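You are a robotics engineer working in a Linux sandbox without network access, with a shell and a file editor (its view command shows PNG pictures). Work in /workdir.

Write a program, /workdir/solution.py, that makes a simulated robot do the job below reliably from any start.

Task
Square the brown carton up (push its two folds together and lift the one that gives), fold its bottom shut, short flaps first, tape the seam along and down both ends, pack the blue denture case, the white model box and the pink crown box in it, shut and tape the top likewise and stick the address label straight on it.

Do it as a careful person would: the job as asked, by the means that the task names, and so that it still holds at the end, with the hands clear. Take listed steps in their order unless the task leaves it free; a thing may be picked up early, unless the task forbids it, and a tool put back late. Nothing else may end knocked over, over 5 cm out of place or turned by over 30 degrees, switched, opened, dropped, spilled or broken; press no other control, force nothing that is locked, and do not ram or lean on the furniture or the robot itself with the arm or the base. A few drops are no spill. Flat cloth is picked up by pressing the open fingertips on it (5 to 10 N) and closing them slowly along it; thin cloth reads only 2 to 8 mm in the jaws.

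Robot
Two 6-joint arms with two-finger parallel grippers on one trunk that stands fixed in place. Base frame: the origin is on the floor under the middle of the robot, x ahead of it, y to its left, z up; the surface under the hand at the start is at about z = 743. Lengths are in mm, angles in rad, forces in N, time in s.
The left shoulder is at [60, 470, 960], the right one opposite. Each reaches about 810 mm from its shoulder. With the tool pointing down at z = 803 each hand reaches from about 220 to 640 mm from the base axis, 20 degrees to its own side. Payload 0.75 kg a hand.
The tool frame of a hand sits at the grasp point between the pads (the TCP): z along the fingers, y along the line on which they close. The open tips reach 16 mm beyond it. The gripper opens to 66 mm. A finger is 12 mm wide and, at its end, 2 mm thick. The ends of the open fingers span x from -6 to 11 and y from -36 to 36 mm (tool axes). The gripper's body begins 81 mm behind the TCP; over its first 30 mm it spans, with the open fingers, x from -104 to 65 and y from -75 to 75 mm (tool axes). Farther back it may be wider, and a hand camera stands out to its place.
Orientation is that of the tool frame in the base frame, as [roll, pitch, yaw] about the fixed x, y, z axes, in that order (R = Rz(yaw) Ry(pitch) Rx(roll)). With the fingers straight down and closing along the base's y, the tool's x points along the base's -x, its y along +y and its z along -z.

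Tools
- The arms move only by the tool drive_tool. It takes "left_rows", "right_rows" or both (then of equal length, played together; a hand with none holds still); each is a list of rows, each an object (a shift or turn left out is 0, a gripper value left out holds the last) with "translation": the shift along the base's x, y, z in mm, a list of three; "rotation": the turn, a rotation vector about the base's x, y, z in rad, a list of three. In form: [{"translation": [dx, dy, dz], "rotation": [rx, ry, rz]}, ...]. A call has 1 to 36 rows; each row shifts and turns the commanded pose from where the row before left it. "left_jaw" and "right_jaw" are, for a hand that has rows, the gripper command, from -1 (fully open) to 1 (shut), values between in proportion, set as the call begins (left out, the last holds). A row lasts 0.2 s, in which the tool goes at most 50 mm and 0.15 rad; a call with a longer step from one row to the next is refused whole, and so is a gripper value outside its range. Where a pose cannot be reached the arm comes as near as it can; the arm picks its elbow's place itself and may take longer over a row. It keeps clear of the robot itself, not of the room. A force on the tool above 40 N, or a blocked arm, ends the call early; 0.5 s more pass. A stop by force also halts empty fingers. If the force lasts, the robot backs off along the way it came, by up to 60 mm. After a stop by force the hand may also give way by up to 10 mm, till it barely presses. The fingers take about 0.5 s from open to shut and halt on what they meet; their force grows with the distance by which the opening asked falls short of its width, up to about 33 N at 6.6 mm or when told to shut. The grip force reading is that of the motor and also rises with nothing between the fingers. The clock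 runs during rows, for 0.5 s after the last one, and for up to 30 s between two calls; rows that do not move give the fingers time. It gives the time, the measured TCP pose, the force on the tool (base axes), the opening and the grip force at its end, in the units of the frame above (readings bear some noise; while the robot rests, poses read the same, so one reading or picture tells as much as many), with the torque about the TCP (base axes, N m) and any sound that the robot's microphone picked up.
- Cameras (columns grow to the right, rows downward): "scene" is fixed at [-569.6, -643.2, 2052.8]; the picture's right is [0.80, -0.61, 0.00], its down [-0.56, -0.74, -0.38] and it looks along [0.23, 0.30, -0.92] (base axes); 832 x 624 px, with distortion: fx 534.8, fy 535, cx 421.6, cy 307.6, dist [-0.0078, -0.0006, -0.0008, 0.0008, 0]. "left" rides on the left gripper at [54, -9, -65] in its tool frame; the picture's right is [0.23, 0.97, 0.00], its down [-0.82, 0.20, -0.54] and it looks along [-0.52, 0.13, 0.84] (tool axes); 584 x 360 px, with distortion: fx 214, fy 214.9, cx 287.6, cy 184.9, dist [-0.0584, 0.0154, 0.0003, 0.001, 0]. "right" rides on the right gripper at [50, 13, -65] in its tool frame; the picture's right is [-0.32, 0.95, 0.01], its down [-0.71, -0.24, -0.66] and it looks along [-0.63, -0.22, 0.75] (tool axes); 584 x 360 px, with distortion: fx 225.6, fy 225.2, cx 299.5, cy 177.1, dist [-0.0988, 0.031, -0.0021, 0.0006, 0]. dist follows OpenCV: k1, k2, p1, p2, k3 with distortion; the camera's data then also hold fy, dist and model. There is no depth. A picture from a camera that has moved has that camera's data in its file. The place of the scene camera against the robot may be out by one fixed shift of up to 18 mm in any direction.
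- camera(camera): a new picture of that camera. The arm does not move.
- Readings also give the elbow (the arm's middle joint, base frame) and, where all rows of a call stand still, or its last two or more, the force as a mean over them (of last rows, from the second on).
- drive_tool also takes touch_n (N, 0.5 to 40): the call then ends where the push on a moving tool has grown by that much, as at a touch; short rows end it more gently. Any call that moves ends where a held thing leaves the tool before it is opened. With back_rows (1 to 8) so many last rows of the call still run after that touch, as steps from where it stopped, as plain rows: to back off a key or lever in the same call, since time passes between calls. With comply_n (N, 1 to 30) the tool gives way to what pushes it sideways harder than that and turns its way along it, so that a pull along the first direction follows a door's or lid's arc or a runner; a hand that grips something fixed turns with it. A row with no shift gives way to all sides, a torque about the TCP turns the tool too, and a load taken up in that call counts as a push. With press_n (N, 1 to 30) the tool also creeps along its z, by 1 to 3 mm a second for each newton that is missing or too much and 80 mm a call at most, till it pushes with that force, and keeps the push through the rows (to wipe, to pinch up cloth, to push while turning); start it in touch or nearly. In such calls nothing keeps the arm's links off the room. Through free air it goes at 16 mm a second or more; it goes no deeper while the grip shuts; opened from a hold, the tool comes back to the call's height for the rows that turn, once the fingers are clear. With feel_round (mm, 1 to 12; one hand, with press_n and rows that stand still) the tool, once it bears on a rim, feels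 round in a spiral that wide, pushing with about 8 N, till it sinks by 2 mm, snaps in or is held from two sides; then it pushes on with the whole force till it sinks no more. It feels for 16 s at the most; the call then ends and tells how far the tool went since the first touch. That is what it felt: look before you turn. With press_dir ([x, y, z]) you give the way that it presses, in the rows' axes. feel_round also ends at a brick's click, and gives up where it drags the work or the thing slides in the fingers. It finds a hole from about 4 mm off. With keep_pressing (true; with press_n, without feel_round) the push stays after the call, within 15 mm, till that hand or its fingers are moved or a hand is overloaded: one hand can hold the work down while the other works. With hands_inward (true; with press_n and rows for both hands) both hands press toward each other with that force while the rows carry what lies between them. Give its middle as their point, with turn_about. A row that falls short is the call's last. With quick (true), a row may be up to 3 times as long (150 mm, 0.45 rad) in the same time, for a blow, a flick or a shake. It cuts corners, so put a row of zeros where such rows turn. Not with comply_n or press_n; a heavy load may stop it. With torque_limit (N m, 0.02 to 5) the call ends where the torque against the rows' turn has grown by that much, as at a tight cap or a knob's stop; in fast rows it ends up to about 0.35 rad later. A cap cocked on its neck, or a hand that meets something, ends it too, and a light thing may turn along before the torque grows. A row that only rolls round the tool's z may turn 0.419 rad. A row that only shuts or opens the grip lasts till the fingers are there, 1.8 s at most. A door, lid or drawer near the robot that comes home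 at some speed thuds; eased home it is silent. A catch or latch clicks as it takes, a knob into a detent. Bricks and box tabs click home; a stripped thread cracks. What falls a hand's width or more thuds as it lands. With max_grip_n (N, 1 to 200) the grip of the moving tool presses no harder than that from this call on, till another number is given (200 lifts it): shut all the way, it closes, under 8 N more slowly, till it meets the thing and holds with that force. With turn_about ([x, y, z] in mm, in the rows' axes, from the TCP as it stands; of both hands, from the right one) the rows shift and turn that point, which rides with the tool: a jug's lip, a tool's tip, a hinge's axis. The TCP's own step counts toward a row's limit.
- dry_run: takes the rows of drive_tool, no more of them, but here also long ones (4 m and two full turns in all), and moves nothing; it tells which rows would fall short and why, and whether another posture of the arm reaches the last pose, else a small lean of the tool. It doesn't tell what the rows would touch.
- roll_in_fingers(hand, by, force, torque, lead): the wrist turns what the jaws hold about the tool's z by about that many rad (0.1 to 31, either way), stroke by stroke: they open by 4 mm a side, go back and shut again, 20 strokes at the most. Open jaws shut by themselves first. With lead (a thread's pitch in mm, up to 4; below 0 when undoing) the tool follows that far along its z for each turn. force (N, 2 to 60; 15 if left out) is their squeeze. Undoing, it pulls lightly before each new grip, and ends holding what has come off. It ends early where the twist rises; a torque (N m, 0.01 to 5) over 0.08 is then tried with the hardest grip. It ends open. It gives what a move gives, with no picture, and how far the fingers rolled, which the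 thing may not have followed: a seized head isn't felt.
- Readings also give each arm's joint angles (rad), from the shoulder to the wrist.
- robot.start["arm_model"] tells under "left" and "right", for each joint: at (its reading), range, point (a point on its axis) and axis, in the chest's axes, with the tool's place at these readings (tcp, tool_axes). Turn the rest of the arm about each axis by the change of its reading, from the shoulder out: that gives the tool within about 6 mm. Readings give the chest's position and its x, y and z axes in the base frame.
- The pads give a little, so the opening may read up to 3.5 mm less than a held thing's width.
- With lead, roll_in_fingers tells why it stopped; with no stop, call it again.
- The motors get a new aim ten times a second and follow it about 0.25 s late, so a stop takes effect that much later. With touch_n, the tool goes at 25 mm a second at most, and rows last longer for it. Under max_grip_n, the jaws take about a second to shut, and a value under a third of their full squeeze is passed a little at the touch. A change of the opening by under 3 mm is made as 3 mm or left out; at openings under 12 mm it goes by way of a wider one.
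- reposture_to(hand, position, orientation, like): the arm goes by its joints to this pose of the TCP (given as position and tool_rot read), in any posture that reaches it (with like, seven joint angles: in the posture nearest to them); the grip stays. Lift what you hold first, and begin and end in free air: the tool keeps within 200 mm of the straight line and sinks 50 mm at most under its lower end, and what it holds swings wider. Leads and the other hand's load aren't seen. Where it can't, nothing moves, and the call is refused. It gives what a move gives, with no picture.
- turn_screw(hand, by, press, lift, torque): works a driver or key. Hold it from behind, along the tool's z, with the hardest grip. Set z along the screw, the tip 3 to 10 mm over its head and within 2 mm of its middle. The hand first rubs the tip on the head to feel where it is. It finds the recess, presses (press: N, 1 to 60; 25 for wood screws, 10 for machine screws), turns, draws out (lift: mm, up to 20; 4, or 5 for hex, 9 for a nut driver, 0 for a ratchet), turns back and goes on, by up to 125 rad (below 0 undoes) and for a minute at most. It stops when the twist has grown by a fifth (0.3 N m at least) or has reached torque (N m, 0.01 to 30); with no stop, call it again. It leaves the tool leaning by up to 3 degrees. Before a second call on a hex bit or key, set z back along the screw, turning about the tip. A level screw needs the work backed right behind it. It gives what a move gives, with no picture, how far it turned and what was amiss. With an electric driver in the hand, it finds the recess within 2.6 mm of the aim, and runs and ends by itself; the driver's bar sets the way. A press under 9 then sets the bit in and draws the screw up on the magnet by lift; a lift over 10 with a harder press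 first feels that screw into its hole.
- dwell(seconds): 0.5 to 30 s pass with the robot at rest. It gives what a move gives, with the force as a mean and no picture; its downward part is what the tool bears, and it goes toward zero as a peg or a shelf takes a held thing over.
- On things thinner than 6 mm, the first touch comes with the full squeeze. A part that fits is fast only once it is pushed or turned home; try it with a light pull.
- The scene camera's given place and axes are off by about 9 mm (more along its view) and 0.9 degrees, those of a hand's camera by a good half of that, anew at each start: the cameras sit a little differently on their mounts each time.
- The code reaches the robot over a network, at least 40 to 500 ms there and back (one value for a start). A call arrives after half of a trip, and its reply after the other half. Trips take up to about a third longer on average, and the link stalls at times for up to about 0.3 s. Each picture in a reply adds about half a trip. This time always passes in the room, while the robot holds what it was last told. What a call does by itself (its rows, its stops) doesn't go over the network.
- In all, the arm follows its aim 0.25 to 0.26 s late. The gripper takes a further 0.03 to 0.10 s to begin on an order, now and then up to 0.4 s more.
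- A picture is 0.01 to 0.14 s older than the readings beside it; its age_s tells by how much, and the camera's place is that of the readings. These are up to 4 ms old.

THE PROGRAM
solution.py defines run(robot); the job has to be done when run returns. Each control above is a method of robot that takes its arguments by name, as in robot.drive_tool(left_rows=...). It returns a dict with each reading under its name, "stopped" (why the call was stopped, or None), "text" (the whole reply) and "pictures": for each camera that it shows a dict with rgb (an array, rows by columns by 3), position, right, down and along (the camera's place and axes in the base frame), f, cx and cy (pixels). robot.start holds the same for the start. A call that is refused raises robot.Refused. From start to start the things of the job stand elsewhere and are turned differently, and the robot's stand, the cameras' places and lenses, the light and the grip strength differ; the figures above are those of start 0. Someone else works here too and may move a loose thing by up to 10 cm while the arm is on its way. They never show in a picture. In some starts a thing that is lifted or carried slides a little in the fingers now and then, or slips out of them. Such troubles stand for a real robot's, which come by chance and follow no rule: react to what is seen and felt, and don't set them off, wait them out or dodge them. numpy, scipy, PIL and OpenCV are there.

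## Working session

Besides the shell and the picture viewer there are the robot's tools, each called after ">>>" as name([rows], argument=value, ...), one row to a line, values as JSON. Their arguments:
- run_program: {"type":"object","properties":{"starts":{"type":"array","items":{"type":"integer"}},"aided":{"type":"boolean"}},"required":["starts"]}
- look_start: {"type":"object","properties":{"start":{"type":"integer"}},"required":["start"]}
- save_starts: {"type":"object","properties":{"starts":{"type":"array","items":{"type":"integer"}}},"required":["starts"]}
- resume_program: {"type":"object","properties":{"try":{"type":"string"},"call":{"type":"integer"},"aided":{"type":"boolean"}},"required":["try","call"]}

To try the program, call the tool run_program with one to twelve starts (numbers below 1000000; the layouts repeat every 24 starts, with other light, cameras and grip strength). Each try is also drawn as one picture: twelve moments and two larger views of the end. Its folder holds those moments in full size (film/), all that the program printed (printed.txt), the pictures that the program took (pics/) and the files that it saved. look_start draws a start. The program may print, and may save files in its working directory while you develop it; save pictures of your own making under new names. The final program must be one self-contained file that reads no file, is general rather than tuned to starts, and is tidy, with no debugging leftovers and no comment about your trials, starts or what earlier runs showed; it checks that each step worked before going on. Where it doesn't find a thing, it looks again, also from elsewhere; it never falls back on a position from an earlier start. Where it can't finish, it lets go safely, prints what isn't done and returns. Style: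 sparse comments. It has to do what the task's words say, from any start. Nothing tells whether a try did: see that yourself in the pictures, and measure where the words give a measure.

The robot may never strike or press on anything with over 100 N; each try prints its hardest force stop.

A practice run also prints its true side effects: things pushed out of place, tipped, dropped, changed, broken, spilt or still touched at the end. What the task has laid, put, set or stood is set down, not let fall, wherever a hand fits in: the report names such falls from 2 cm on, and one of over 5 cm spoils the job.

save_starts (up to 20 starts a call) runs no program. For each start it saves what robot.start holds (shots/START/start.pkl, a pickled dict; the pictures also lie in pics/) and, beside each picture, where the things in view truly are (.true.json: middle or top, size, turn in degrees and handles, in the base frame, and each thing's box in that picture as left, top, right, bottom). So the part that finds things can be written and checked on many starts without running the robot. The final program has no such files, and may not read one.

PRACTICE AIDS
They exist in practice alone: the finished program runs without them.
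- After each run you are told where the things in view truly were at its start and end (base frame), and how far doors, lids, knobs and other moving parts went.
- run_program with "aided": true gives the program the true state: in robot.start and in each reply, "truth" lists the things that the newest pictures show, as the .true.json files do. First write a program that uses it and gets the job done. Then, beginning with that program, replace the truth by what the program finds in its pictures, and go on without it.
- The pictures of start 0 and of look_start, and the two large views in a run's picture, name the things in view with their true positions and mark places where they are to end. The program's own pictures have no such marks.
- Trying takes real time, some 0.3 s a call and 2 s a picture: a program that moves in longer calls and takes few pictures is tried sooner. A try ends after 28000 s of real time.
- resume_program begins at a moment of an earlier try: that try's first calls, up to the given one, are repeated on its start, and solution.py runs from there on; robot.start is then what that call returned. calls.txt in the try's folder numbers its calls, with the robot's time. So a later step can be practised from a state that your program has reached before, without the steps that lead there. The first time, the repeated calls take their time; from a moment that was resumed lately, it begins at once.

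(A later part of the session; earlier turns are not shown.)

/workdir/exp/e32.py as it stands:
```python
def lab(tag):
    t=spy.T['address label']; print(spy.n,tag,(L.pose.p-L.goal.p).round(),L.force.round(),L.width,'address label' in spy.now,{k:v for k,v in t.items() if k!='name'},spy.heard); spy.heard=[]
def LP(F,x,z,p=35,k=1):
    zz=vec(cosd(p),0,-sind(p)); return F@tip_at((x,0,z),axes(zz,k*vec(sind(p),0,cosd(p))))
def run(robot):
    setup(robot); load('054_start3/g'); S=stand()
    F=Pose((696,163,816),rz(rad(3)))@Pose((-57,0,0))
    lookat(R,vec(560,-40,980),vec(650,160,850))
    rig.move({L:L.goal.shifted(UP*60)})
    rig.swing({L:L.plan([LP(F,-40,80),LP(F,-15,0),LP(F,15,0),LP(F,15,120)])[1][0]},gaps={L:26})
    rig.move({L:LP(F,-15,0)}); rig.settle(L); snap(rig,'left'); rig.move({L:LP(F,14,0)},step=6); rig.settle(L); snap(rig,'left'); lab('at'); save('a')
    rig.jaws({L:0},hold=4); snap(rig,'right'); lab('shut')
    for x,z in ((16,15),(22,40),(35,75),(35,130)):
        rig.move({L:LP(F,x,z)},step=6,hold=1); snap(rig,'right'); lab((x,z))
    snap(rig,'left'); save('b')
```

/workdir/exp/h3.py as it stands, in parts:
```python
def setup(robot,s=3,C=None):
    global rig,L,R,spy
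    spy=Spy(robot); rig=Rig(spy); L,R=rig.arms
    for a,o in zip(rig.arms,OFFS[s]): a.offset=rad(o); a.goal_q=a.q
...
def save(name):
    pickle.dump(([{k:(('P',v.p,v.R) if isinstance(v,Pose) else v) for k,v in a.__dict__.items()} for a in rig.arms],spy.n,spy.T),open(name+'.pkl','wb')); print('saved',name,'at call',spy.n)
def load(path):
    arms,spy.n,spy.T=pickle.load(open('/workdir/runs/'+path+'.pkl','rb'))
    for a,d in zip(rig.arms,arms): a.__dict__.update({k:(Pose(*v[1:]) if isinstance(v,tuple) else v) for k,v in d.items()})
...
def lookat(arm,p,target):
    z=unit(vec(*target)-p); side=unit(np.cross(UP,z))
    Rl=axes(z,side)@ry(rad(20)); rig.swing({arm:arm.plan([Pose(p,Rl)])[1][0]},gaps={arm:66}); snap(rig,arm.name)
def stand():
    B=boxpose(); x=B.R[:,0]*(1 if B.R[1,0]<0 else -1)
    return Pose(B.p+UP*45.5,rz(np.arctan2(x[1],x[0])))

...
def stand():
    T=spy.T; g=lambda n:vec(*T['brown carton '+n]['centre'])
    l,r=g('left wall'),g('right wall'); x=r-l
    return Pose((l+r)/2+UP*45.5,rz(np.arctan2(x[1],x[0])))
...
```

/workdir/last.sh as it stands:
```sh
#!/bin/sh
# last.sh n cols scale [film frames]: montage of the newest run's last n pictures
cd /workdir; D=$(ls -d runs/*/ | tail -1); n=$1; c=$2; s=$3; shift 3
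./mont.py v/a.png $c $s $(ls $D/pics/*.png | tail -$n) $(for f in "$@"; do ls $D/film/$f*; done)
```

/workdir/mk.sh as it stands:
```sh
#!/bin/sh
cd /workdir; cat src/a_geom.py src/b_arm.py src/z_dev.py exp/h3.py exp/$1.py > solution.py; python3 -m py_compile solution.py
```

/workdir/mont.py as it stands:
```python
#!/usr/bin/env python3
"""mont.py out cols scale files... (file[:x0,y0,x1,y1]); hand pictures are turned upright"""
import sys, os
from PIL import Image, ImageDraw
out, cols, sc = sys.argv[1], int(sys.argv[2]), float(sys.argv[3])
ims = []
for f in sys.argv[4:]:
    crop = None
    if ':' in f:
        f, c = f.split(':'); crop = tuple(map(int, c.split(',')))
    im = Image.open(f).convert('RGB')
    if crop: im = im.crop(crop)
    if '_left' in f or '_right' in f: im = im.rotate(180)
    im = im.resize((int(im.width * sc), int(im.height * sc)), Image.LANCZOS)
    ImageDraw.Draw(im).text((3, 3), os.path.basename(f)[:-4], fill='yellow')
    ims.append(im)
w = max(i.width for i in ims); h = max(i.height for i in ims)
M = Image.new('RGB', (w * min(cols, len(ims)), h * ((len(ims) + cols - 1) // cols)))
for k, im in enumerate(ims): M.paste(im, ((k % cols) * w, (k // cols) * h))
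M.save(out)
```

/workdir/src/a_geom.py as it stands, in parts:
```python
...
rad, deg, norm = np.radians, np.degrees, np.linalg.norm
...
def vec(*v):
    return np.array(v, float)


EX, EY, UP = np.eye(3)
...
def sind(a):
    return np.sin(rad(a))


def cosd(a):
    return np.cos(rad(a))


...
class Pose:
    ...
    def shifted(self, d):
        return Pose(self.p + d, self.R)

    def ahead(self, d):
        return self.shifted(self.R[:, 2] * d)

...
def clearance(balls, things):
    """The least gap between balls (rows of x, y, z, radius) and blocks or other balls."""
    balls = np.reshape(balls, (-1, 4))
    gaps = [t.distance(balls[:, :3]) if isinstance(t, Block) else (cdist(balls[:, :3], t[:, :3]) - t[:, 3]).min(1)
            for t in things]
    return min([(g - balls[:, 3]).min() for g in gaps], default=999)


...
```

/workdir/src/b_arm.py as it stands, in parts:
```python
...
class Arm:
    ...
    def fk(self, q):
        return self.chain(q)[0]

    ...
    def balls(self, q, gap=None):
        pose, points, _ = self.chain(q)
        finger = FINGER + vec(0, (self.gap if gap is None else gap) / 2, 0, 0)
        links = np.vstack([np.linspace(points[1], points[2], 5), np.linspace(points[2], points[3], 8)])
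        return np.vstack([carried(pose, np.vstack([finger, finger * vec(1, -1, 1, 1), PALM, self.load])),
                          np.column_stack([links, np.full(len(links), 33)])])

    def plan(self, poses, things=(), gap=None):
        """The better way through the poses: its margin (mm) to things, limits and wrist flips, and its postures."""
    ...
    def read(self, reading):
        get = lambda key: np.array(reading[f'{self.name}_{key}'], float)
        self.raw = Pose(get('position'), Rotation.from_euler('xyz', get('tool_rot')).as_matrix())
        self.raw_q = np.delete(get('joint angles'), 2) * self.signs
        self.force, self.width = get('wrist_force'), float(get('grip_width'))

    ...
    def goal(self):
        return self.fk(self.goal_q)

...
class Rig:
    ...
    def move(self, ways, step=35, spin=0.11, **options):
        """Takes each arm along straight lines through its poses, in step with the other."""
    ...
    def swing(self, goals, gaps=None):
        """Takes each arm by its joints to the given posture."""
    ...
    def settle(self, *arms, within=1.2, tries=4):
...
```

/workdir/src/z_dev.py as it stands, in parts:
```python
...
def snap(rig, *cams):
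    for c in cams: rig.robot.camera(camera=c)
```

>>> resume_program(try="054_start3", call=194, aided=true)

```text
start 3: the program ran to its end; ended at 351 s after 26 calls; force stops 0; side effects: wj label is still touched; picture: runs/059_start3/film.png
truly, at the start (base frame, mm): brown carton middle [384.0, -32.0, 743.0], turned -72.0 degrees; blue denture case middle [373.0, 136.0, 761.0], turned 132.0 degrees; brown carton inside top [347.0, -44.0, 815.0], turned -72.0 degrees; white model box middle [559.0, 181.0, 765.0], turned -59.0 degrees; pink crown box middle [458.0, 172.0, 754.0], turned 147.0 degrees; address label middle [696.0, 163.0, 816.0], turned -87.0 degrees; brown carton back bottom flap middle [351.0, -190.0, 752.0], turned to 0.0 degrees (shut 90.0, open 0.0); brown carton front bottom flap middle [307.0, -57.0, 743.0], turned to 0.0 degrees (shut 90.0, open 0.0); brown carton left bottom flap middle [301.0, -28.0, 749.0], turned to 0.0 degrees (shut 90.0, open 0.0); brown carton back wall middle [428.0, -164.0, 752.0], turned to 178.0 degrees (shut 90.0, open 0.0); brown carton left wall middle [375.0, -3.0, 749.0], turned to 2.0 degrees (shut 90.0, open 0.0); brown carton right bottom flap middle [365.0, -217.0, 745.0], turned to -0.0 degrees (shut 90.0, open 0.0); brown carton left top flap middle [448.0, 21.0, 749.0], turned to 0.0 degrees (shut 90.0, open 0.0); brown carton right wall middle [438.0, -193.0, 745.0], turned to 2.0 degrees (shut 90.0, open 0.0); brown carton back top flap middle [506.0, -139.0, 752.0], turned to 0.0 degrees (shut 90.0, open 0.0); brown carton front top flap middle [461.0, -6.0, 743.0], turned to 0.0 degrees (shut 90.0, open 0.0)
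truly, at the end (base frame, mm): brown carton middle [341.0, -58.0, 858.0], turned -60.0 degrees; blue denture case middle [381.0, 145.0, 761.0], turned 136.0 degrees; white model box middle [559.0, 181.0, 765.0], turned -59.0 degrees; pink crown box middle [458.0, 172.0, 754.0], turned 147.0 degrees; address label middle [702.0, 165.0, 908.0], turned -85.0 degrees; brown carton back bottom flap middle [435.0, -4.0, 903.0], turned to 90.3 degrees (shut 90.0, open 0.0); brown carton right bottom flap middle [436.0, -79.0, 899.0], turned to 90.0 degrees (shut 90.0, open 0.0); brown carton back wall middle [465.0, 14.0, 858.0], turned to 90.0 degrees (shut 90.0, open 0.0); brown carton right wall middle [454.0, -110.0, 858.0], turned to 90.0 degrees (shut 90.0, open 0.0); label feeder middle [722.0, 164.0, 779.0], turned -87.0 degrees; brown carton front bottom flap middle [372.0, -40.0, 903.0], turned to 90.3 degrees (shut 90.0, open 0.0); brown carton right top flap middle [454.0, -110.0, 780.0], turned to 0.2 degrees (shut 90.0, open 0.0); carton leaflet middle [761.0, -156.0, 874.0], turned -89.0 degrees; brown carton front top flap middle [342.0, -57.0, 776.0], turned to 1.6 degrees (shut 90.0, open 0.0); brass thumb nut middle [623.0, 477.0, 855.0], turned -90.0 degrees; new pink lower denture middle [523.0, 392.0, 751.0], turned -110.0 degrees
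truly, parts that move: brown carton back bottom flap turns from 90 (shut) to 0 (open) degrees: 0 at the start, 0 to 90.3 on the way, 90.3 at the end; brown carton front bottom flap turns from 90 (shut) to 0 (open) degrees: 0 at the start, 0 to 90.3 on the way, 90.3 at the end; brown carton left bottom flap turns from 90 (shut) to 0 (open) degrees: 0 at the start, 0 to 90 on the way, 90 at the end; brown carton back wall turns from 90 (shut) to 0 (open) degrees: 178 at the start, 90 to 178 on the way, 90 at the end; brown carton left wall turns from 90 (shut) to 0 (open) degrees: 2 at the start, 2 to 90 on the way, 90 at the end; brown carton right bottom flap turns from 90 (shut) to 0 (open) degrees: -0 at the start, -0 to 90 on the way, 90 at the end; brown carton left top flap turns from 90 (shut) to 0 (open) degrees: 0 at the start, 0 to 0 on the way, 0 at the end; brown carton right wall turns from 90 (shut) to 0 (open) degrees: 2 at the start, 2 to 90 on the way, 90 at the end
209 at [ 0.  1. -0.] [-9.  6.  4.] 25.7 True {'centre': [696.0, 163.0, 816.0], 'size': [76.0, 114.0, 0.0], 'yaw': -87.0, 'tilt': 0, 'foot_top_z': [816.0, 817.0]} []
saved a at call 209
211 shut [ 4. -1. 10.] [-10.   4.  10.] 2.3 True {'centre': [699.0, 163.0, 824.0], 'size': [76.0, 114.0, 0.0], 'yaw': -85.0, 'tilt': 0, 'foot_top_z': [816.0, 832.0]} []
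213 (16, 15) [ 2. -0.  1.] [ 4. -2. -4.] 0.3 True {'centre': [699.0, 164.0, 827.0], 'size': [76.0, 114.0, 0.0], 'yaw': -85.0, 'tilt': 0, 'foot_top_z': [816.0, 839.0]} []
215 (22, 40) [-1.  1. -5.] [-1.  1. -4.] 0.3 True {'centre': [700.0, 165.0, 837.0], 'size': [76.0, 114.0, 0.0], 'yaw': -85.0, 'tilt': 20, 'foot_top_z': [816.0, 858.0]} []
217 (35, 75) [-0.  1. -4.] [-2. -0. -5.] 0.3 True {'centre': [703.0, 165.0, 855.0], 'size': [76.0, 114.0, 0.0], 'yaw': -85.0, 'tilt': 45, 'foot_top_z': [816.0, 894.0]} []
219 (35, 130) [ 0.  0. -4.] [-1. -0. -5.] 0.3 True {'centre': [702.0, 165.0, 908.0], 'size': [76.0, 114.0, 0.0], 'yaw': -85.0, 'tilt': 47, 'foot_top_z': [868.0, 949.0]} []
saved b at call 220
```

```bash
cd /workdir && ./last.sh 9 3 0.8
```

```text
(no output)
```

View /workdir/v/a.png

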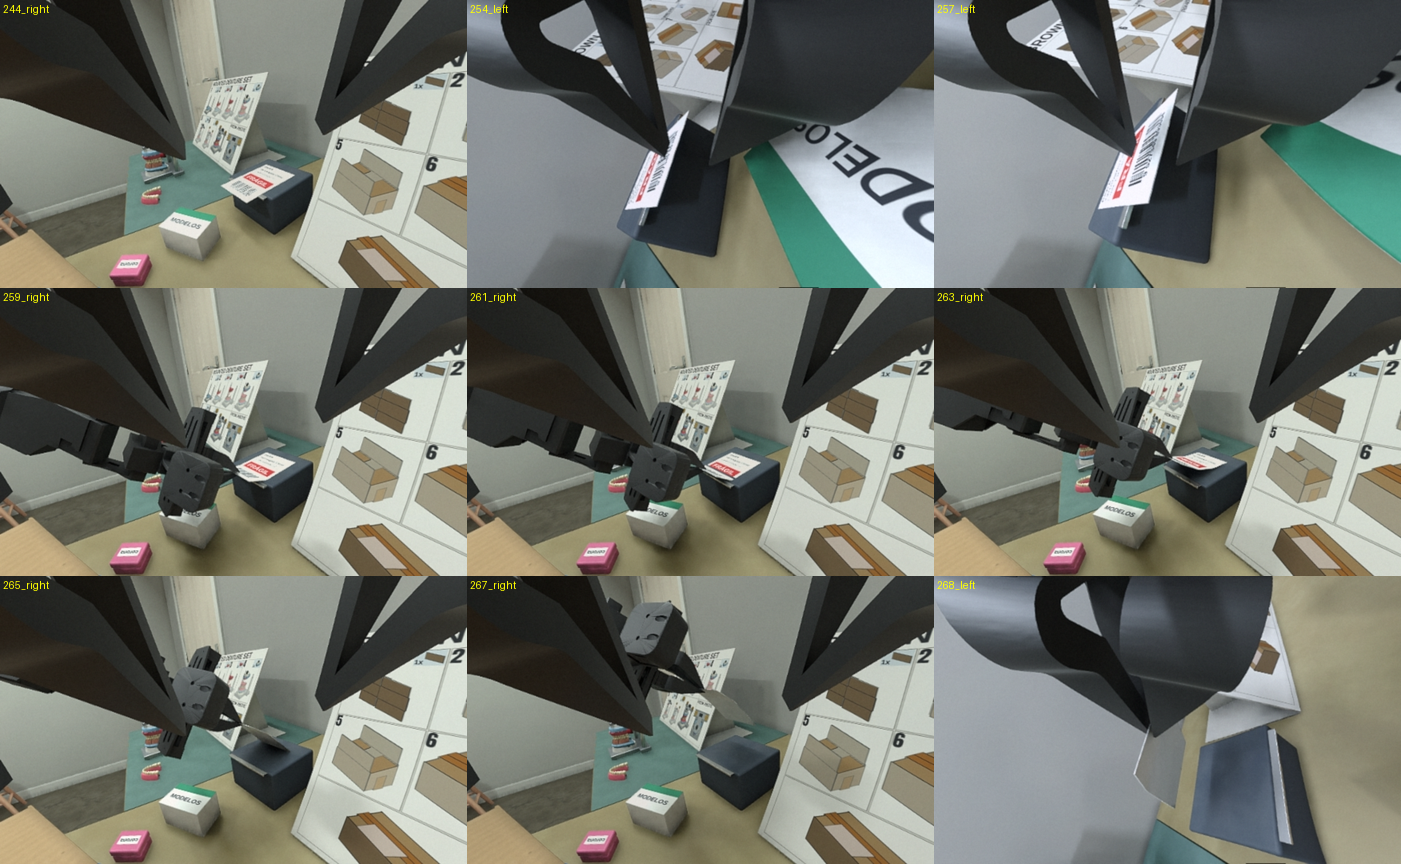

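```bash
cd /workdir && python3 - <<'E'
s=open('exp/e32.py').read(); s=s[:s.index('def run')]
open('exp/e33.py','w').write(s+'''def run(robot):
    setup(robot); load('059_start3/b'); S=stand(); F=S@Pose((0,20,0))
    A=lambda a:LP(F,57-100*cosd(a),100*sind(a)+2,max(25,a-12))
    rig.move({L:L.goal.shifted(UP*100)})
    lookat(R,S@vec(110,-90,110),S@vec(0,20,0))
    rig.swing({L:L.plan([A(47).shifted(UP*60),A(47),A(3)])[1][0]})
    rig.move({L:A(47).shifted(UP*15)}); rig.settle(L); snap(rig,'right'); lab('over'); print(F.p,deg(F.yaw))
    rig.move({L:[A(47),A(35),A(25)]},step=8); snap(rig,'right'); lab('25')
    rig.move({L:[A(12),A(3)]},step=8); rig.settle(L); snap(rig,'right'); lab('3'); save('a')
    rig.move({L:L.goal.shifted(UP*5)},gaps={L:12},hold=3); snap(rig,'right'); lab('open')
    rig.move({L:L.goal.shifted(S.R@vec(-35,0,0))},step=6); snap(rig,'right'); lab('back')
    rig.move({L:L.goal.shifted(S.R@vec(-20,0,70))},step=15); snap(rig,'right'); lab('up'); save('b')
    lookat(R,S@vec(0,-110,25),S@vec(0,20,0))
    snap(rig,'left')
''')
E
./mk.sh e33 && D=dry python3 dry.py | cut -c1-90 | head -20
```

```text
222 over [ 0.  0. -0.] [-1. -0. -5.] 0.3 False {'centre': [702.0, 165.0, 908.0], 'size': [
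[420.9 -11.6 903.5] -60.28999135822399Traceback (most recent call last):
  File "/workdir/dry.py", line 24, in <module>
    g['run'](Fake())
    ~~~~~~~~^^^^^^^^
  File "solution.py", line 677, in run
    rig.move({L:[A(47),A(35),A(25)]},step=8); snap(rig,'right'); lab('25')
    ~~~~~~~~^^^^^^^^^^^^^^^^^^^^^^^^^^^^^^^^
  File "solution.py", line 319, in move
    raise Failed(f'the {arm.name} arm does not reach {b.p.round()} {deg(q).round()}')
Failed: the left arm does not reach [399.  21. 970.] [ -50.   16.  106. -112.   10.  207.]
```

```bash
cd /workdir && sed -i 's/max(25,a-12))/22)/; s/A(47)/A(36)/g; s/A(35),A(25)/A(25)/' exp/e33.py && ./mk.sh e33 && D=dry python3 dry.py -v | cut -c1-130 | grep -v False | head -20
```

```text
    left room 0.48 jump 0.12 [-36.  42.  56.  47.  45.  28.] end [-36.  41.  44.  40.  54.  39.]
    right room 0.47 jump 0.03 [ 35.  43.  48.  23.  56. -38.] end [ 34.   1. 105.  29.  50. -54.]
    left room 0.49 jump 0.03 [-36.  41.  44.  40.  54.  39.] end [-49.  11. 107.  63. -11.  31.]
    left room 0.95 jump 0.27 [-49.  15. 110.  38. -16.  57.] end [-49.  15. 110.  38. -16.  57.]
[420.9 -11.6 903.5] -60.28999135822399
    left room 0.91 jump 0.05 [-49.  17. 114.  29. -22.  67.] end [-49.  17. 114.  29. -22.  67.]
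    left room 0.84 jump 0.03 [-49.  21. 118.  23. -28.  74.] end [-49.  21. 118.  23. -28.  74.]
saved a at call 224
    left room 0.86 jump 0.01 [-49.  21. 118.  23. -28.  73.] end [-49.  21. 118.  23. -28.  73.]
    left room 0.87 jump 0.02 [-49.  20. 119.  23. -28.  74.] end [-48.  16. 125.  23. -31.  75.]
    left room 0.90 jump 0.08 [-47.   6. 126.  34. -23.  64.] end [-47.   3. 126.  38. -21.  59.]
saved b at call 227
    right room 0.92 jump 0.04 [ 72.  11. 125.  81. -36. -54.] end [ 72.  11. 125.  81. -36. -54.]
```

>>> resume_program(try="059_start3", call=220, aided=true)

```text
start 3: the program crashed; ended at 357 s after 5 calls; force stops 0; side effects: wj label is still touched; picture: runs/060_start3/film.png
truly, at the start (base frame, mm): brown carton middle [384.0, -32.0, 743.0], turned -72.0 degrees; blue denture case middle [373.0, 136.0, 761.0], turned 132.0 degrees; brown carton inside top [347.0, -44.0, 815.0], turned -72.0 degrees; white model box middle [559.0, 181.0, 765.0], turned -59.0 degrees; pink crown box middle [458.0, 172.0, 754.0], turned 147.0 degrees; address label middle [696.0, 163.0, 816.0], turned -87.0 degrees; brown carton back bottom flap middle [351.0, -190.0, 752.0], turned to 0.0 degrees (shut 90.0, open 0.0); brown carton front bottom flap middle [307.0, -57.0, 743.0], turned to 0.0 degrees (shut 90.0, open 0.0); brown carton left bottom flap middle [301.0, -28.0, 749.0], turned to 0.0 degrees (shut 90.0, open 0.0); brown carton back wall middle [428.0, -164.0, 752.0], turned to 178.0 degrees (shut 90.0, open 0.0); brown carton left wall middle [375.0, -3.0, 749.0], turned to 2.0 degrees (shut 90.0, open 0.0); brown carton right bottom flap middle [365.0, -217.0, 745.0], turned to -0.0 degrees (shut 90.0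, open 0.0); brown carton left top flap middle [448.0, 21.0, 749.0], turned to 0.0 degrees (shut 90.0, open 0.0); brown carton right wall middle [438.0, -193.0, 745.0], turned to 2.0 degrees (shut 90.0, open 0.0); brown carton back top flap middle [506.0, -139.0, 752.0], turned to 0.0 degrees (shut 90.0, open 0.0); brown carton front top flap middle [461.0, -6.0, 743.0], turned to 0.0 degrees (shut 90.0, open 0.0)
truly, at the end (base frame, mm): brown carton middle [341.0, -58.0, 858.0], turned -60.0 degrees; brown carton inside top [403.0, -22.0, 897.0], turned -60.0 degrees; white model box middle [559.0, 181.0, 765.0], turned -59.0 degrees; address label middle [703.0, 164.0, 1005.0], turned -84.0 degrees; brown carton right bottom flap middle [436.0, -79.0, 899.0], turned to 90.0 degrees (shut 90.0, open 0.0); brown carton front bottom flap middle [372.0, -40.0, 903.0], turned to 90.3 degrees (shut 90.0, open 0.0); brown carton right wall middle [454.0, -110.0, 858.0], turned to 90.0 degrees (shut 90.0, open 0.0); brown carton back bottom flap middle [435.0, -4.0, 903.0], turned to 90.3 degrees (shut 90.0, open 0.0); brown carton back wall middle [465.0, 14.0, 858.0], turned to 90.0 degrees (shut 90.0, open 0.0); brown carton right top flap middle [454.0, -110.0, 780.0], turned to 0.2 degrees (shut 90.0, open 0.0); brown carton front top flap middle [342.0, -57.0, 776.0], turned to 1.6 degrees (shut 90.0, open 0.0); label feeder middle [722.0, 164.0, 779.0], turned -87.0 degrees; red tape gun middle [465.0, -359.0, 770.0], turned 13.0 degrees; brass thumb nut middle [623.0, 477.0, 855.0], turned -90.0 degrees; carton leaflet middle [761.0, -156.0, 874.0], turned -89.0 degrees; blue felt cone middle [282.0, -459.0, 757.0], turned 76.0 degrees
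truly, parts that move: brown carton back bottom flap turns from 90 (shut) to 0 (open) degrees: 0 at the start, 0 to 90.3 on the way, 90.3 at the end; brown carton front bottom flap turns from 90 (shut) to 0 (open) degrees: 0 at the start, 0 to 90.3 on the way, 90.3 at the end; brown carton left bottom flap turns from 90 (shut) to 0 (open) degrees: 0 at the start, 0 to 90 on the way, 90 at the end; brown carton back wall turns from 90 (shut) to 0 (open) degrees: 178 at the start, 90 to 178 on the way, 90 at the end; brown carton left wall turns from 90 (shut) to 0 (open) degrees: 2 at the start, 2 to 90 on the way, 90 at the end; brown carton right bottom flap turns from 90 (shut) to 0 (open) degrees: -0 at the start, -0 to 90 on the way, 90 at the end; brown carton left top flap turns from 90 (shut) to 0 (open) degrees: 0 at the start, 0 to 0 on the way, 0 at the end; brown carton right wall turns from 90 (shut) to 0 (open) degrees: 2 at the start, 2 to 90 on the way, 90 at the end
Traceback (most recent call last):
  File "solution.py", line 675, in run
    rig.swing({L:L.plan([A(36).shifted(UP*60),A(36),A(3)])[1][0]})
    ~~~~~~~~~^^^^^^^^^^^^^^^^^^^^^^^^^^^^^^^^^^^^^^^^^^^^^^^^^^^^^
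  File "solution.py", line 328, in swing
    reply = self.robot.reposture_to(hand=arm.name, position=aim.p.tolist(),
  File "solution.py", line 366, in f
    o = getattr(s.r, name)(**kw); s.note(o)
Refused: it found no way there; nothing moved
```

```bash
cd /workdir && ./last.sh 8 4 0.7
```

```text
(no output)
```

View /workdir/v/a.png

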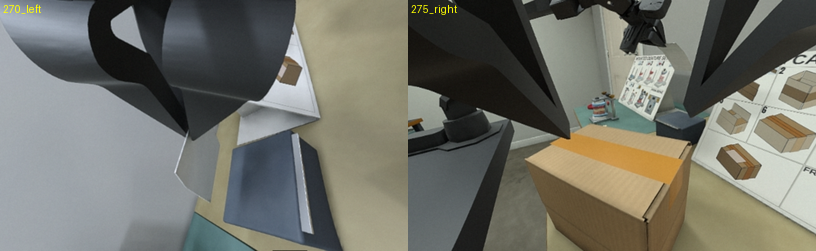

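```bash
cd /workdir && python3 - <<'E'
s=open('exp/e33.py').read()
s=s.replace("    rig.swing({L:L.plan([A(36).shifted(UP*60),A(36),A(3)])[1][0]})\n","""    q0=L.goal_q; q1=L.plan([A(36).shifted(UP*60),A(36),A(3)])[1][0]; done=0
    for k in (1,.9,.8,.7,.5,.3,.8,.9,.95,1):
        if k<=done: continue
        g=L.goal_q
        try: rig.swing({L:q0+k*(q1-q0)}); done=k; ok=1
        except spy.Refused as e: L.goal_q=g; ok=str(e)
        print(k,ok,clearance(L.balls(q0+k*(q1-q0)),[R.balls(R.q)]).round(),deg(L.q).round())
    if done<1:
        qr=R.goal_q; rig.move({R:R.goal.ahead(-120)}); rig.swing({L:q1}); rig.move({R:R.fk(qr)})
""")
open('exp/e33.py','w').write(s)
E
./mk.sh e33
```

```text
(no output)
```

>>> resume_program(try="059_start3", call=220, aided=true)

```text
start 3: the program ran to its end; ended at 385 s after 34 calls; force stops 0; side effects: none; picture: runs/061_start3/film.png
truly, at the start (base frame, mm): brown carton middle [384.0, -32.0, 743.0], turned -72.0 degrees; blue denture case middle [373.0, 136.0, 761.0], turned 132.0 degrees; brown carton inside top [347.0, -44.0, 815.0], turned -72.0 degrees; white model box middle [559.0, 181.0, 765.0], turned -59.0 degrees; pink crown box middle [458.0, 172.0, 754.0], turned 147.0 degrees; address label middle [696.0, 163.0, 816.0], turned -87.0 degrees; brown carton back bottom flap middle [351.0, -190.0, 752.0], turned to 0.0 degrees (shut 90.0, open 0.0); brown carton front bottom flap middle [307.0, -57.0, 743.0], turned to 0.0 degrees (shut 90.0, open 0.0); brown carton left bottom flap middle [301.0, -28.0, 749.0], turned to 0.0 degrees (shut 90.0, open 0.0); brown carton back wall middle [428.0, -164.0, 752.0], turned to 178.0 degrees (shut 90.0, open 0.0); brown carton left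 wall middle [375.0, -3.0, 749.0], turned to 2.0 degrees (shut 90.0, open 0.0); brown carton right bottom flap middle [365.0, -217.0, 745.0], turned to -0.0 degrees (shut 90.0, open 0.0); brown carton left top flap middle [448.0, 21.0, 749.0], turned to 0.0 degrees (shut 90.0, open 0.0); brown carton right wall middle [438.0, -193.0, 745.0], turned to 2.0 degrees (shut 90.0, open 0.0); brown carton back top flap middle [506.0, -139.0, 752.0], turned to 0.0 degrees (shut 90.0, open 0.0); brown carton front top flap middle [461.0, -6.0, 743.0], turned to 0.0 degrees (shut 90.0, open 0.0)
truly, at the end (base frame, mm): brown carton middle [328.0, -41.0, 858.0], turned -62.0 degrees; brown carton inside top [391.0, -7.0, 897.0], turned -62.0 degrees; white model box middle [559.0, 181.0, 765.0], turned -59.0 degrees; address label middle [405.0, 3.0, 905.0], turned -149.0 degrees; brown carton front bottom flap middle [360.0, -24.0, 903.0], turned to 90.3 degrees (shut 90.0, open 0.0); brown carton left bottom flap middle [360.0, 52.0, 899.0], turned to 90.0 degrees (shut 90.0, open 0.0); brown carton right bottom flap middle [423.0, -65.0, 899.0], turned to 90.0 degrees (shut 90.0, open 0.0); brown carton left wall middle [343.0, 83.0, 858.0], turned to 90.0 degrees (shut 90.0, open 0.0); brown carton back bottom flap middle [423.0, 10.0, 903.0], turned to 90.3 degrees (shut 90.0, open 0.0); brown carton right wall middle [440.0, -96.0, 858.0], turned to 90.0 degrees (shut 90.0, open 0.0); brown carton front top flap middle [329.0, -41.0, 776.0], turned to 1.2 degrees (shut 90.0, open 0.0); brown carton back wall middle [455.0, 27.0, 858.0], turned to 90.0 degrees (shut 90.0, open 0.0); brown carton right top flap middle [440.0, -96.0, 780.0], turned to 0.2 degrees (shut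 90.0, open 0.0); brown carton left top flap middle [343.0, 83.0, 780.0], turned to 0.0 degrees (shut 90.0, open 0.0); red tape gun middle [465.0, -359.0, 770.0], turned 13.0 degrees; new pink lower denture middle [523.0, 392.0, 751.0], turned -110.0 degrees
truly, parts that move: brown carton back bottom flap turns from 90 (shut) to 0 (open) degrees: 0 at the start, 0 to 90.3 on the way, 90.3 at the end; brown carton front bottom flap turns from 90 (shut) to 0 (open) degrees: 0 at the start, 0 to 90.3 on the way, 90.3 at the end; brown carton left bottom flap turns from 90 (shut) to 0 (open) degrees: 0 at the start, 0 to 90 on the way, 90 at the end; brown carton back wall turns from 90 (shut) to 0 (open) degrees: 178 at the start, 90 to 178 on the way, 90 at the end; brown carton left wall turns from 90 (shut) to 0 (open) degrees: 2 at the start, 2 to 90 on the way, 90 at the end; brown carton right bottom flap turns from 90 (shut) to 0 (open) degrees: -0 at the start, -0 to 90 on the way, 90 at the end; brown carton left top flap turns from 90 (shut) to 0 (open) degrees: 0 at the start, 0 to 0 on the way, 0 at the end; brown carton right wall turns from 90 (shut) to 0 (open) degrees: 2 at the start, 2 to 90 on the way, 90 at the end
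1 it found no way there; nothing moved 163.0 [-36.  42.  44.  40.  54.  39.]
0.9 it found no way there; nothing moved 169.0 [-36.  42.  44.  40.  54.  39.]
0.8 1 150.0 [-47.  17.  94.  56.   2.  35.]
0.9 1 169.0 [-48.  14. 100.  59.  -5.  34.]
0.95 1 170.0 [-49.  12. 104.  59.  -8.  34.]
1 1 163.0 [-49.  11. 106.  65. -11.  30.]
236 over [ 0. -1.  2.] [ 1. -1. -2.] 0.3 True {'centre': [422.0, -22.0, 956.0], 'size': [76.0, 114.0, 0.0], 'yaw': -148.0, 'tilt': 36, 'foot_top_z': [925.0, 986.0]} []
[420.9 -11.6 903.5] -60.28999135822399
238 25 [ 0. -1.  1.] [ 1. -2.  4.] 0.3 True {'centre': [419.0, -17.0, 929.0], 'size': [76.0, 114.0, 0.0], 'yaw': -148.0, 'tilt': 27, 'foot_top_z': [905.0, 954.0]} []
244 3 [ 1. -0.  3.] [-1. -0. 10.] 0.3 True {'centre': [417.0, -13.0, 912.0], 'size': [76.0, 114.0, 0.0], 'yaw': -148.0, 'tilt': 1, 'foot_top_z': [905.0, 919.0]} []
saved a at call 244
246 open [ 0.  1. -2.] [ 4. -4. -0.] 11.6 True {'centre': [415.0, -9.0, 910.0], 'size': [76.0, 114.0, 0.0], 'yaw': -148.0, 'tilt': 1, 'foot_top_z': [907.0, 912.0]} []
248 back [-1. -2.  2.] [ 5. -5.  2.] 11.6 True {'centre': [396.0, 18.0, 920.0], 'size': [76.0, 114.0, 0.0], 'yaw': -148.0, 'tilt': 5, 'foot_top_z': [915.0, 924.0]} []
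250 up [-2.  0. -6.] [ 1. -2. -4.] 12.2 True {'centre': [405.0, 3.0, 905.0], 'size': [76.0, 114.0, 0.0], 'yaw': -149.0, 'tilt': 0, 'foot_top_z': [905.0, 905.0]} []
saved b at call 250
```

```bash
cd /workdir && ./last.sh 8 4 0.7
```

```text
(no output)
```

View /workdir/v/a.png

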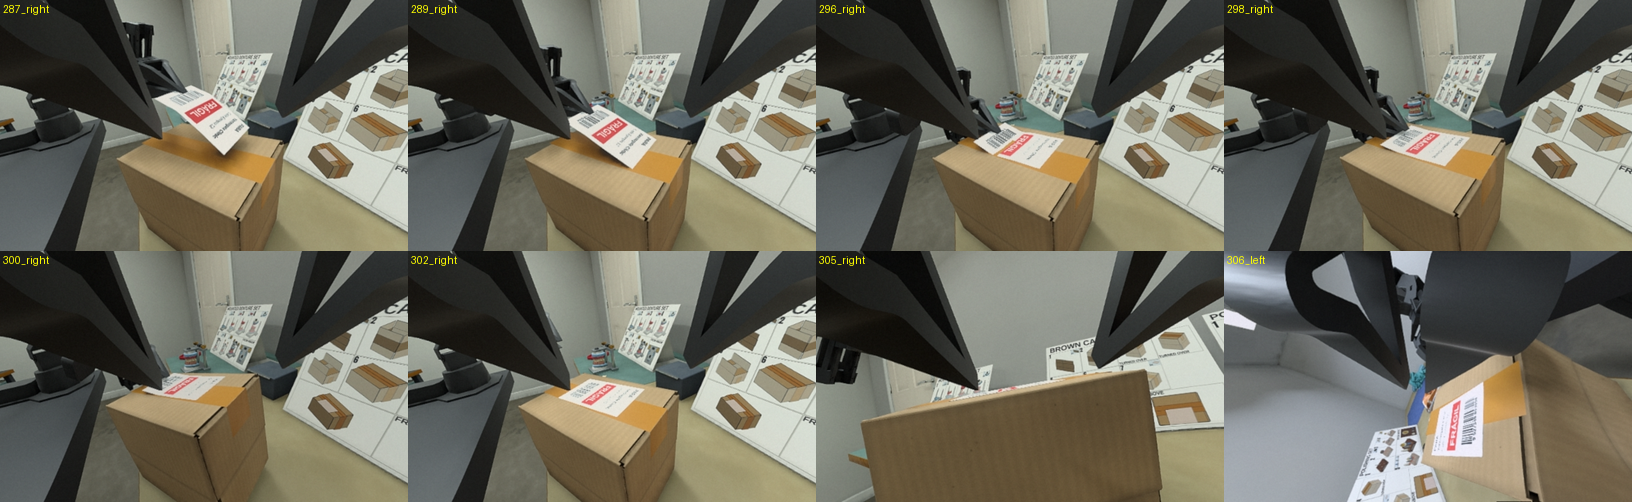

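```bash
cd /workdir
for r in 028 035 040 041 042; do echo == $r; cut -c1-170 runs/${r}_start3/printed.txt | head -14; done
```

```text
== 028
82 grip [-8. -0.] [2. 0.] [-1.  0. -2.] C=[346, -86, 858] y-66 t90 lb=53 lw=87 rb=60
83 8 [-7.  2.] [-2. -2.] [-0.  1. -2.] C=[345, -86, 858] y-68 t90 fb=2 kb=3 lb=53 lw=88 rb=60
84 16 [-9.  3.] [ 1. -1.] [ 2. -2. -2.] C=[344, -86, 858] y-71 t90 fb=4 kb=4 lb=53 lw=90 rb=60
85 25 [-11.   4.] [3. 2.] [  8. -10.   1.] C=[345, -84, 858] y-76 t90 fb=5 kb=4 lb=53 lw=90 rb=60
87 35 [-13.   8.] [5. 4.] [ 14. -13.   6.] C=[344, -84, 858] y-79 t90 fb=5 kb=4 lb=53 lw=90 rb=60
88 50 [-12.  11.] [3. 8.] [ 21. -15.  17.] C=[344, -85, 858] y-80 t90 fb=5 kb=4 lb=53 lw=90 rb=60
89 65 [-11.  19.] [ 2. 20.] [ 25. -14.  28.] C=[345, -85, 858] y-81 t90 fb=5 ft=1 kb=4 lb=54 lw=90 rb=62
90 80 [-5. 22.] [ 2. 30.] [ 28. -12.  57.] C=[355, -84, 857] y-81 t90 fb=5 ft=-7 kb=4 lb=55 lw=90 rb=64
saved a at call 90
   #91 stopped in row 5 (left hand): the held thing left the tool; the commanded pose is now the measured one
91 rel [-0.  2.] [0. 2.] [-1.  1.  0.] C=[356, -84, 859] y-81 t91 fb=4 kb=1 lb=49 lw=90 rb=60
96  [-0. -0.] [-1. -5.] [1. 1. 9.] C=[354, -83, 858] y-82 t90 fb=1 lb=49 lw=90 rb=60
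saved b at call 96
== 035
[417.5 -65.  903.5] -82.38677823403337
112 by [ 5. -1.] [-1.  2.] [ 1. -1. -1.] C=[346, -74, 858] y-82 t90 fb=12 kb=12 lb=76 lw=89 rb=76
113 20 [-15.   3.] [1. 2.] [ 12. -11.   1.] C=[343, -76, 858] y-87 t90 fb=13 ft=1 kb=13 lb=76 lw=89 rb=76
114 35 [-17.   6.] [3. 4.] [ 21. -18.   7.] C=[344, -79, 858] y-90 t90 fb=13 ft=2 kb=13 lb=76 lw=89 rb=76
115 50 [-20.  11.] [5. 8.] [ 30. -23.  15.] C=[344, -81, 858] y-92 t90 fb=13 ft=2 kb=13 lb=77 lw=89 rb=77
116 70 [-25.  18.] [ 6. 14.] [ 40. -28.  29.] C=[345, -83, 858] y-93 t90 fb=14 ft=2 kb=14 lb=77 lw=89 rb=77
   #117 stopped in row 4 (left hand): the force on the tool passed its limit at 40 N (the readings are from after the stop); the commanded pose is now the measured one
117 90 [1. 1.] [ 2. -1.] [-0.  0. -0.] C=[347, -84, 858] y-96 t90 fb=14 ft=1 kb=14 lb=78 lw=89 rb=78
[418.5 -91.5 903.5] -95.9061411137705
saved a at call 117
   #118 stopped in row 9 (right hand): the arm was blocked (hand on something outside); the commanded pose is now the measured one
118 off [-10.  -4.] [-0. -0.] [-0.  0.  0.] C=[285, -92, 928] y-108 t131 fb=12 kb=12 lb=76 lw=89 rb=77
saved b at call 119
== 040
85 down [-7. 16.  8.] [17. 11. 10.] C=[358, -79, 857] y-70 t90 fb=-5 ft=-5 kb=-7 lb=66 lw=85 rb=70
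86 pinch [-7. 17.  7.] [13.  9.  7.] C=[359, -81, 858] y-69 t90 kb=-1 lb=61 lw=87 rb=78
87 30 [-15.  29.  12.] [18. 14. 10.] C=[369, -81, 857] y-65 t90 ft=-2 lb=64 lw=86 rb=79
88 62 [-13.  34.  28.] [23. 18. 28.] C=[376, -82, 860] y-66 t90 fb=2 ft=-3 kb=13 lb=67 lw=87 rb=85
   #90 stopped in row 5 (right hand): the held thing left the tool; the commanded pose is now the measured one
90 out [ 0. -1.  0.] [0. 0. 0.] C=[367, -132, 862] y-37 t92 fb=1 kb=1 lb=53 lw=88 rb=60
94 by [ 1.  3. 13.] [ 1. -0. -2.] C=[368, -134, 858] y-36 t90 fb=1 kb=1 lb=53 lw=87 rb=60
98 (40, 10.0) [-8. 22.  7.] [ 5. -3.  3.] C=[381, -125, 857] y-37 t90 fb=4 ft=-6 kb=5 kt=7 lb=53 lw=89 rb=60
102 (60, 10.0) [-15.  39.   5.] [ 6. -5.  8.] C=[385, -120, 856] y-37 t90 fb=4 ft=-11 kb=5 kt=13 lb=53 lw=89 rb=60
   #103 stopped in row 3 (right hand): the force on the tool passed its limit at 40 N (the readings are from after the stop); the commanded pose is now the measured one
103 (80, 10.7) [ 0. -0.  0.] [ 0. -0.  0.] C=[389, -110, 856] y-40 t91 fb=3 ft=-10 kb=3 kt=16 lb=53 lw=91 rb=60
107 (90, 10.0) [-29.  69.   7.] [ 5. -4. 14.] C=[393, -105, 857] y-39 t90 fb=4 ft=-6 kb=5 kt=7 lb=53 lw=89 rb=60
108 off [-16.  52.  17.] [5. 0. 1.] C=[397, -104, 940] y-38 t81 fb=4 ft=-5 kb=4 kt=6 lb=53 lw=89 rb=61
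[442.  -49.  996.5] -38.22043205485004
== 041
86 in [ 0. -1.  1.] [-2.  0.  5.] C=[346, -86, 858] y-66 t90 fb=-1 kb=-1 kt=1 lb=53 lw=86 rb=60
87 down [-0. -0.  2.] [1. 0. 2.] C=[346, -86, 858] y-66 t90 fb=-1 kb=-1 kt=1 lb=88 lw=87 rb=91
88 pinch [-0. -0.  1.] [-1. -2.  1.] C=[346, -86, 858] y-66 t90 kb=-1 kt=1 lb=85 lw=88 rb=93
89 30 [0. 2. 2.] [-2. -1.  2.] C=[347, -86, 858] y-66 t90 fb=26 kb=23 kt=1 lb=88 lw=88 rb=93
   #90 stopped in row 8 (right hand): the force on the tool passed its limit at 54 N (the readings are from after the stop); the commanded pose is now the measured one
90 62 [ 0. -0. -0.] [-0. -0.  0.] C=[350, -86, 858] y-67 t90 fb=47 ft=-1 kb=50 kt=2 lb=130 lw=89 rb=144
92 out [ 4. -2. 13.] [ 1.  4. 11.] C=[369, -83, 858] y-78 t90 fb=17 kb=18 lb=82 lw=89 rb=83
96 by [ 0. -2.  3.] [ 1.  4. 12.] C=[397, -97, 861] y-69 t92 fb=17 kb=23 kt=2 lb=81 lw=89 rb=83
100 (40, 3.2) [-3. 15.  0.] [-4. -1.  4.] C=[399, -84, 858] y-75 t90 fb=30 ft=1 kb=50 kt=2 lb=87 lw=91 rb=86
104 (60, 7.6) [0. 4. 3.] [-3.  1.  6.] C=[397, -85, 858] y-75 t90 fb=37 ft=2 kb=62 lb=88 lw=90 rb=87
108 (80, 10.0) [-0. -4. 19.] [-1. 10. 24.] C=[397, -85, 857] y-75 t90 fb=39 ft=2 kb=60 lb=88 lw=91 rb=87
112 (90, 10.0) [ 1. -6. 27.] [ 2. 16. 33.] C=[399, -86, 857] y-75 t90 fb=39 ft=1 kb=60 kt=1 lb=88 lw=91 rb=87
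113 off [-0.  1. -1.] [ 0. -0.  1.] C=[356, -93, 902] y-75 t111 fb=20 ft=1 kb=33 lb=84 lw=89 rb=84
[420.5 -75.  921.5] -74.86863008834868
== 042
84 down [-0.  2.  1.] [ 0. -1.  0.] C=[346, -86, 858] y-66 t90 fb=-1 kb=-1 kt=1 lb=86 lw=87 rb=91
86 30 [1. 1. 1.] [-3. -2.  1.] C=[346, -86, 858] y-68 t90 fb=25 kb=22 lb=85 lw=91 rb=90
87 48 [1. 3. 1.] [-3. -2.  2.] C=[347, -86, 858] y-67 t90 fb=45 kb=44 lb=88 lw=91 rb=92
88 back [1. 3. 1.] [-3. -1.  2.] C=[348, -86, 858] y-67 t90 fb=22 kb=23 kt=1 lb=84 lw=90 rb=86
90 out [-0. -0. -1.] [ 0. -1. -1.] C=[341, -56, 858] y-71 t90 fb=16 kb=16 lb=79 lw=89 rb=79
saved a at call 93
94 by [0. 0. 2.] [-1. -1.  0.] C=[341, -56, 858] y-71 t90 fb=16 kb=16 lb=79 lw=89 rb=79
98 (35, 10.0) [-6. 16.  7.] [4. 2. 7.] C=[352, -59, 858] y-64 t90 fb=21 ft=-2 kb=21 kt=1 lb=81 lw=89 rb=81
100 (55, 10.0) [ 1. -4.  1.] [4. 6. 5.] C=[347, -65, 858] y-63 t90 fb=53 ft=1 kb=56 kt=-2 lb=87 lw=89 rb=87
104 (75, 3.9) [ 3. -8.  0.] [3. 4. 2.] C=[345, -66, 858] y-62 t90 fb=76 ft=3 kb=77 lb=88 lw=90 rb=88
105 (88, 4.6) [ 1. -2.  3.] [2. 2. 2.] C=[346, -65, 858] y-62 t90 fb=88 ft=1 kb=85 lb=89 lw=90 rb=89
106 off [-1. -1. -1.] [ 1. -0. -0.] C=[348, -64, 858] y-61 t90 fb=44 ft=1 kb=44 lb=86 lw=89 rb=86
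[411.  -29.  903.5] -61.16449915225692
saved b at call 108
```

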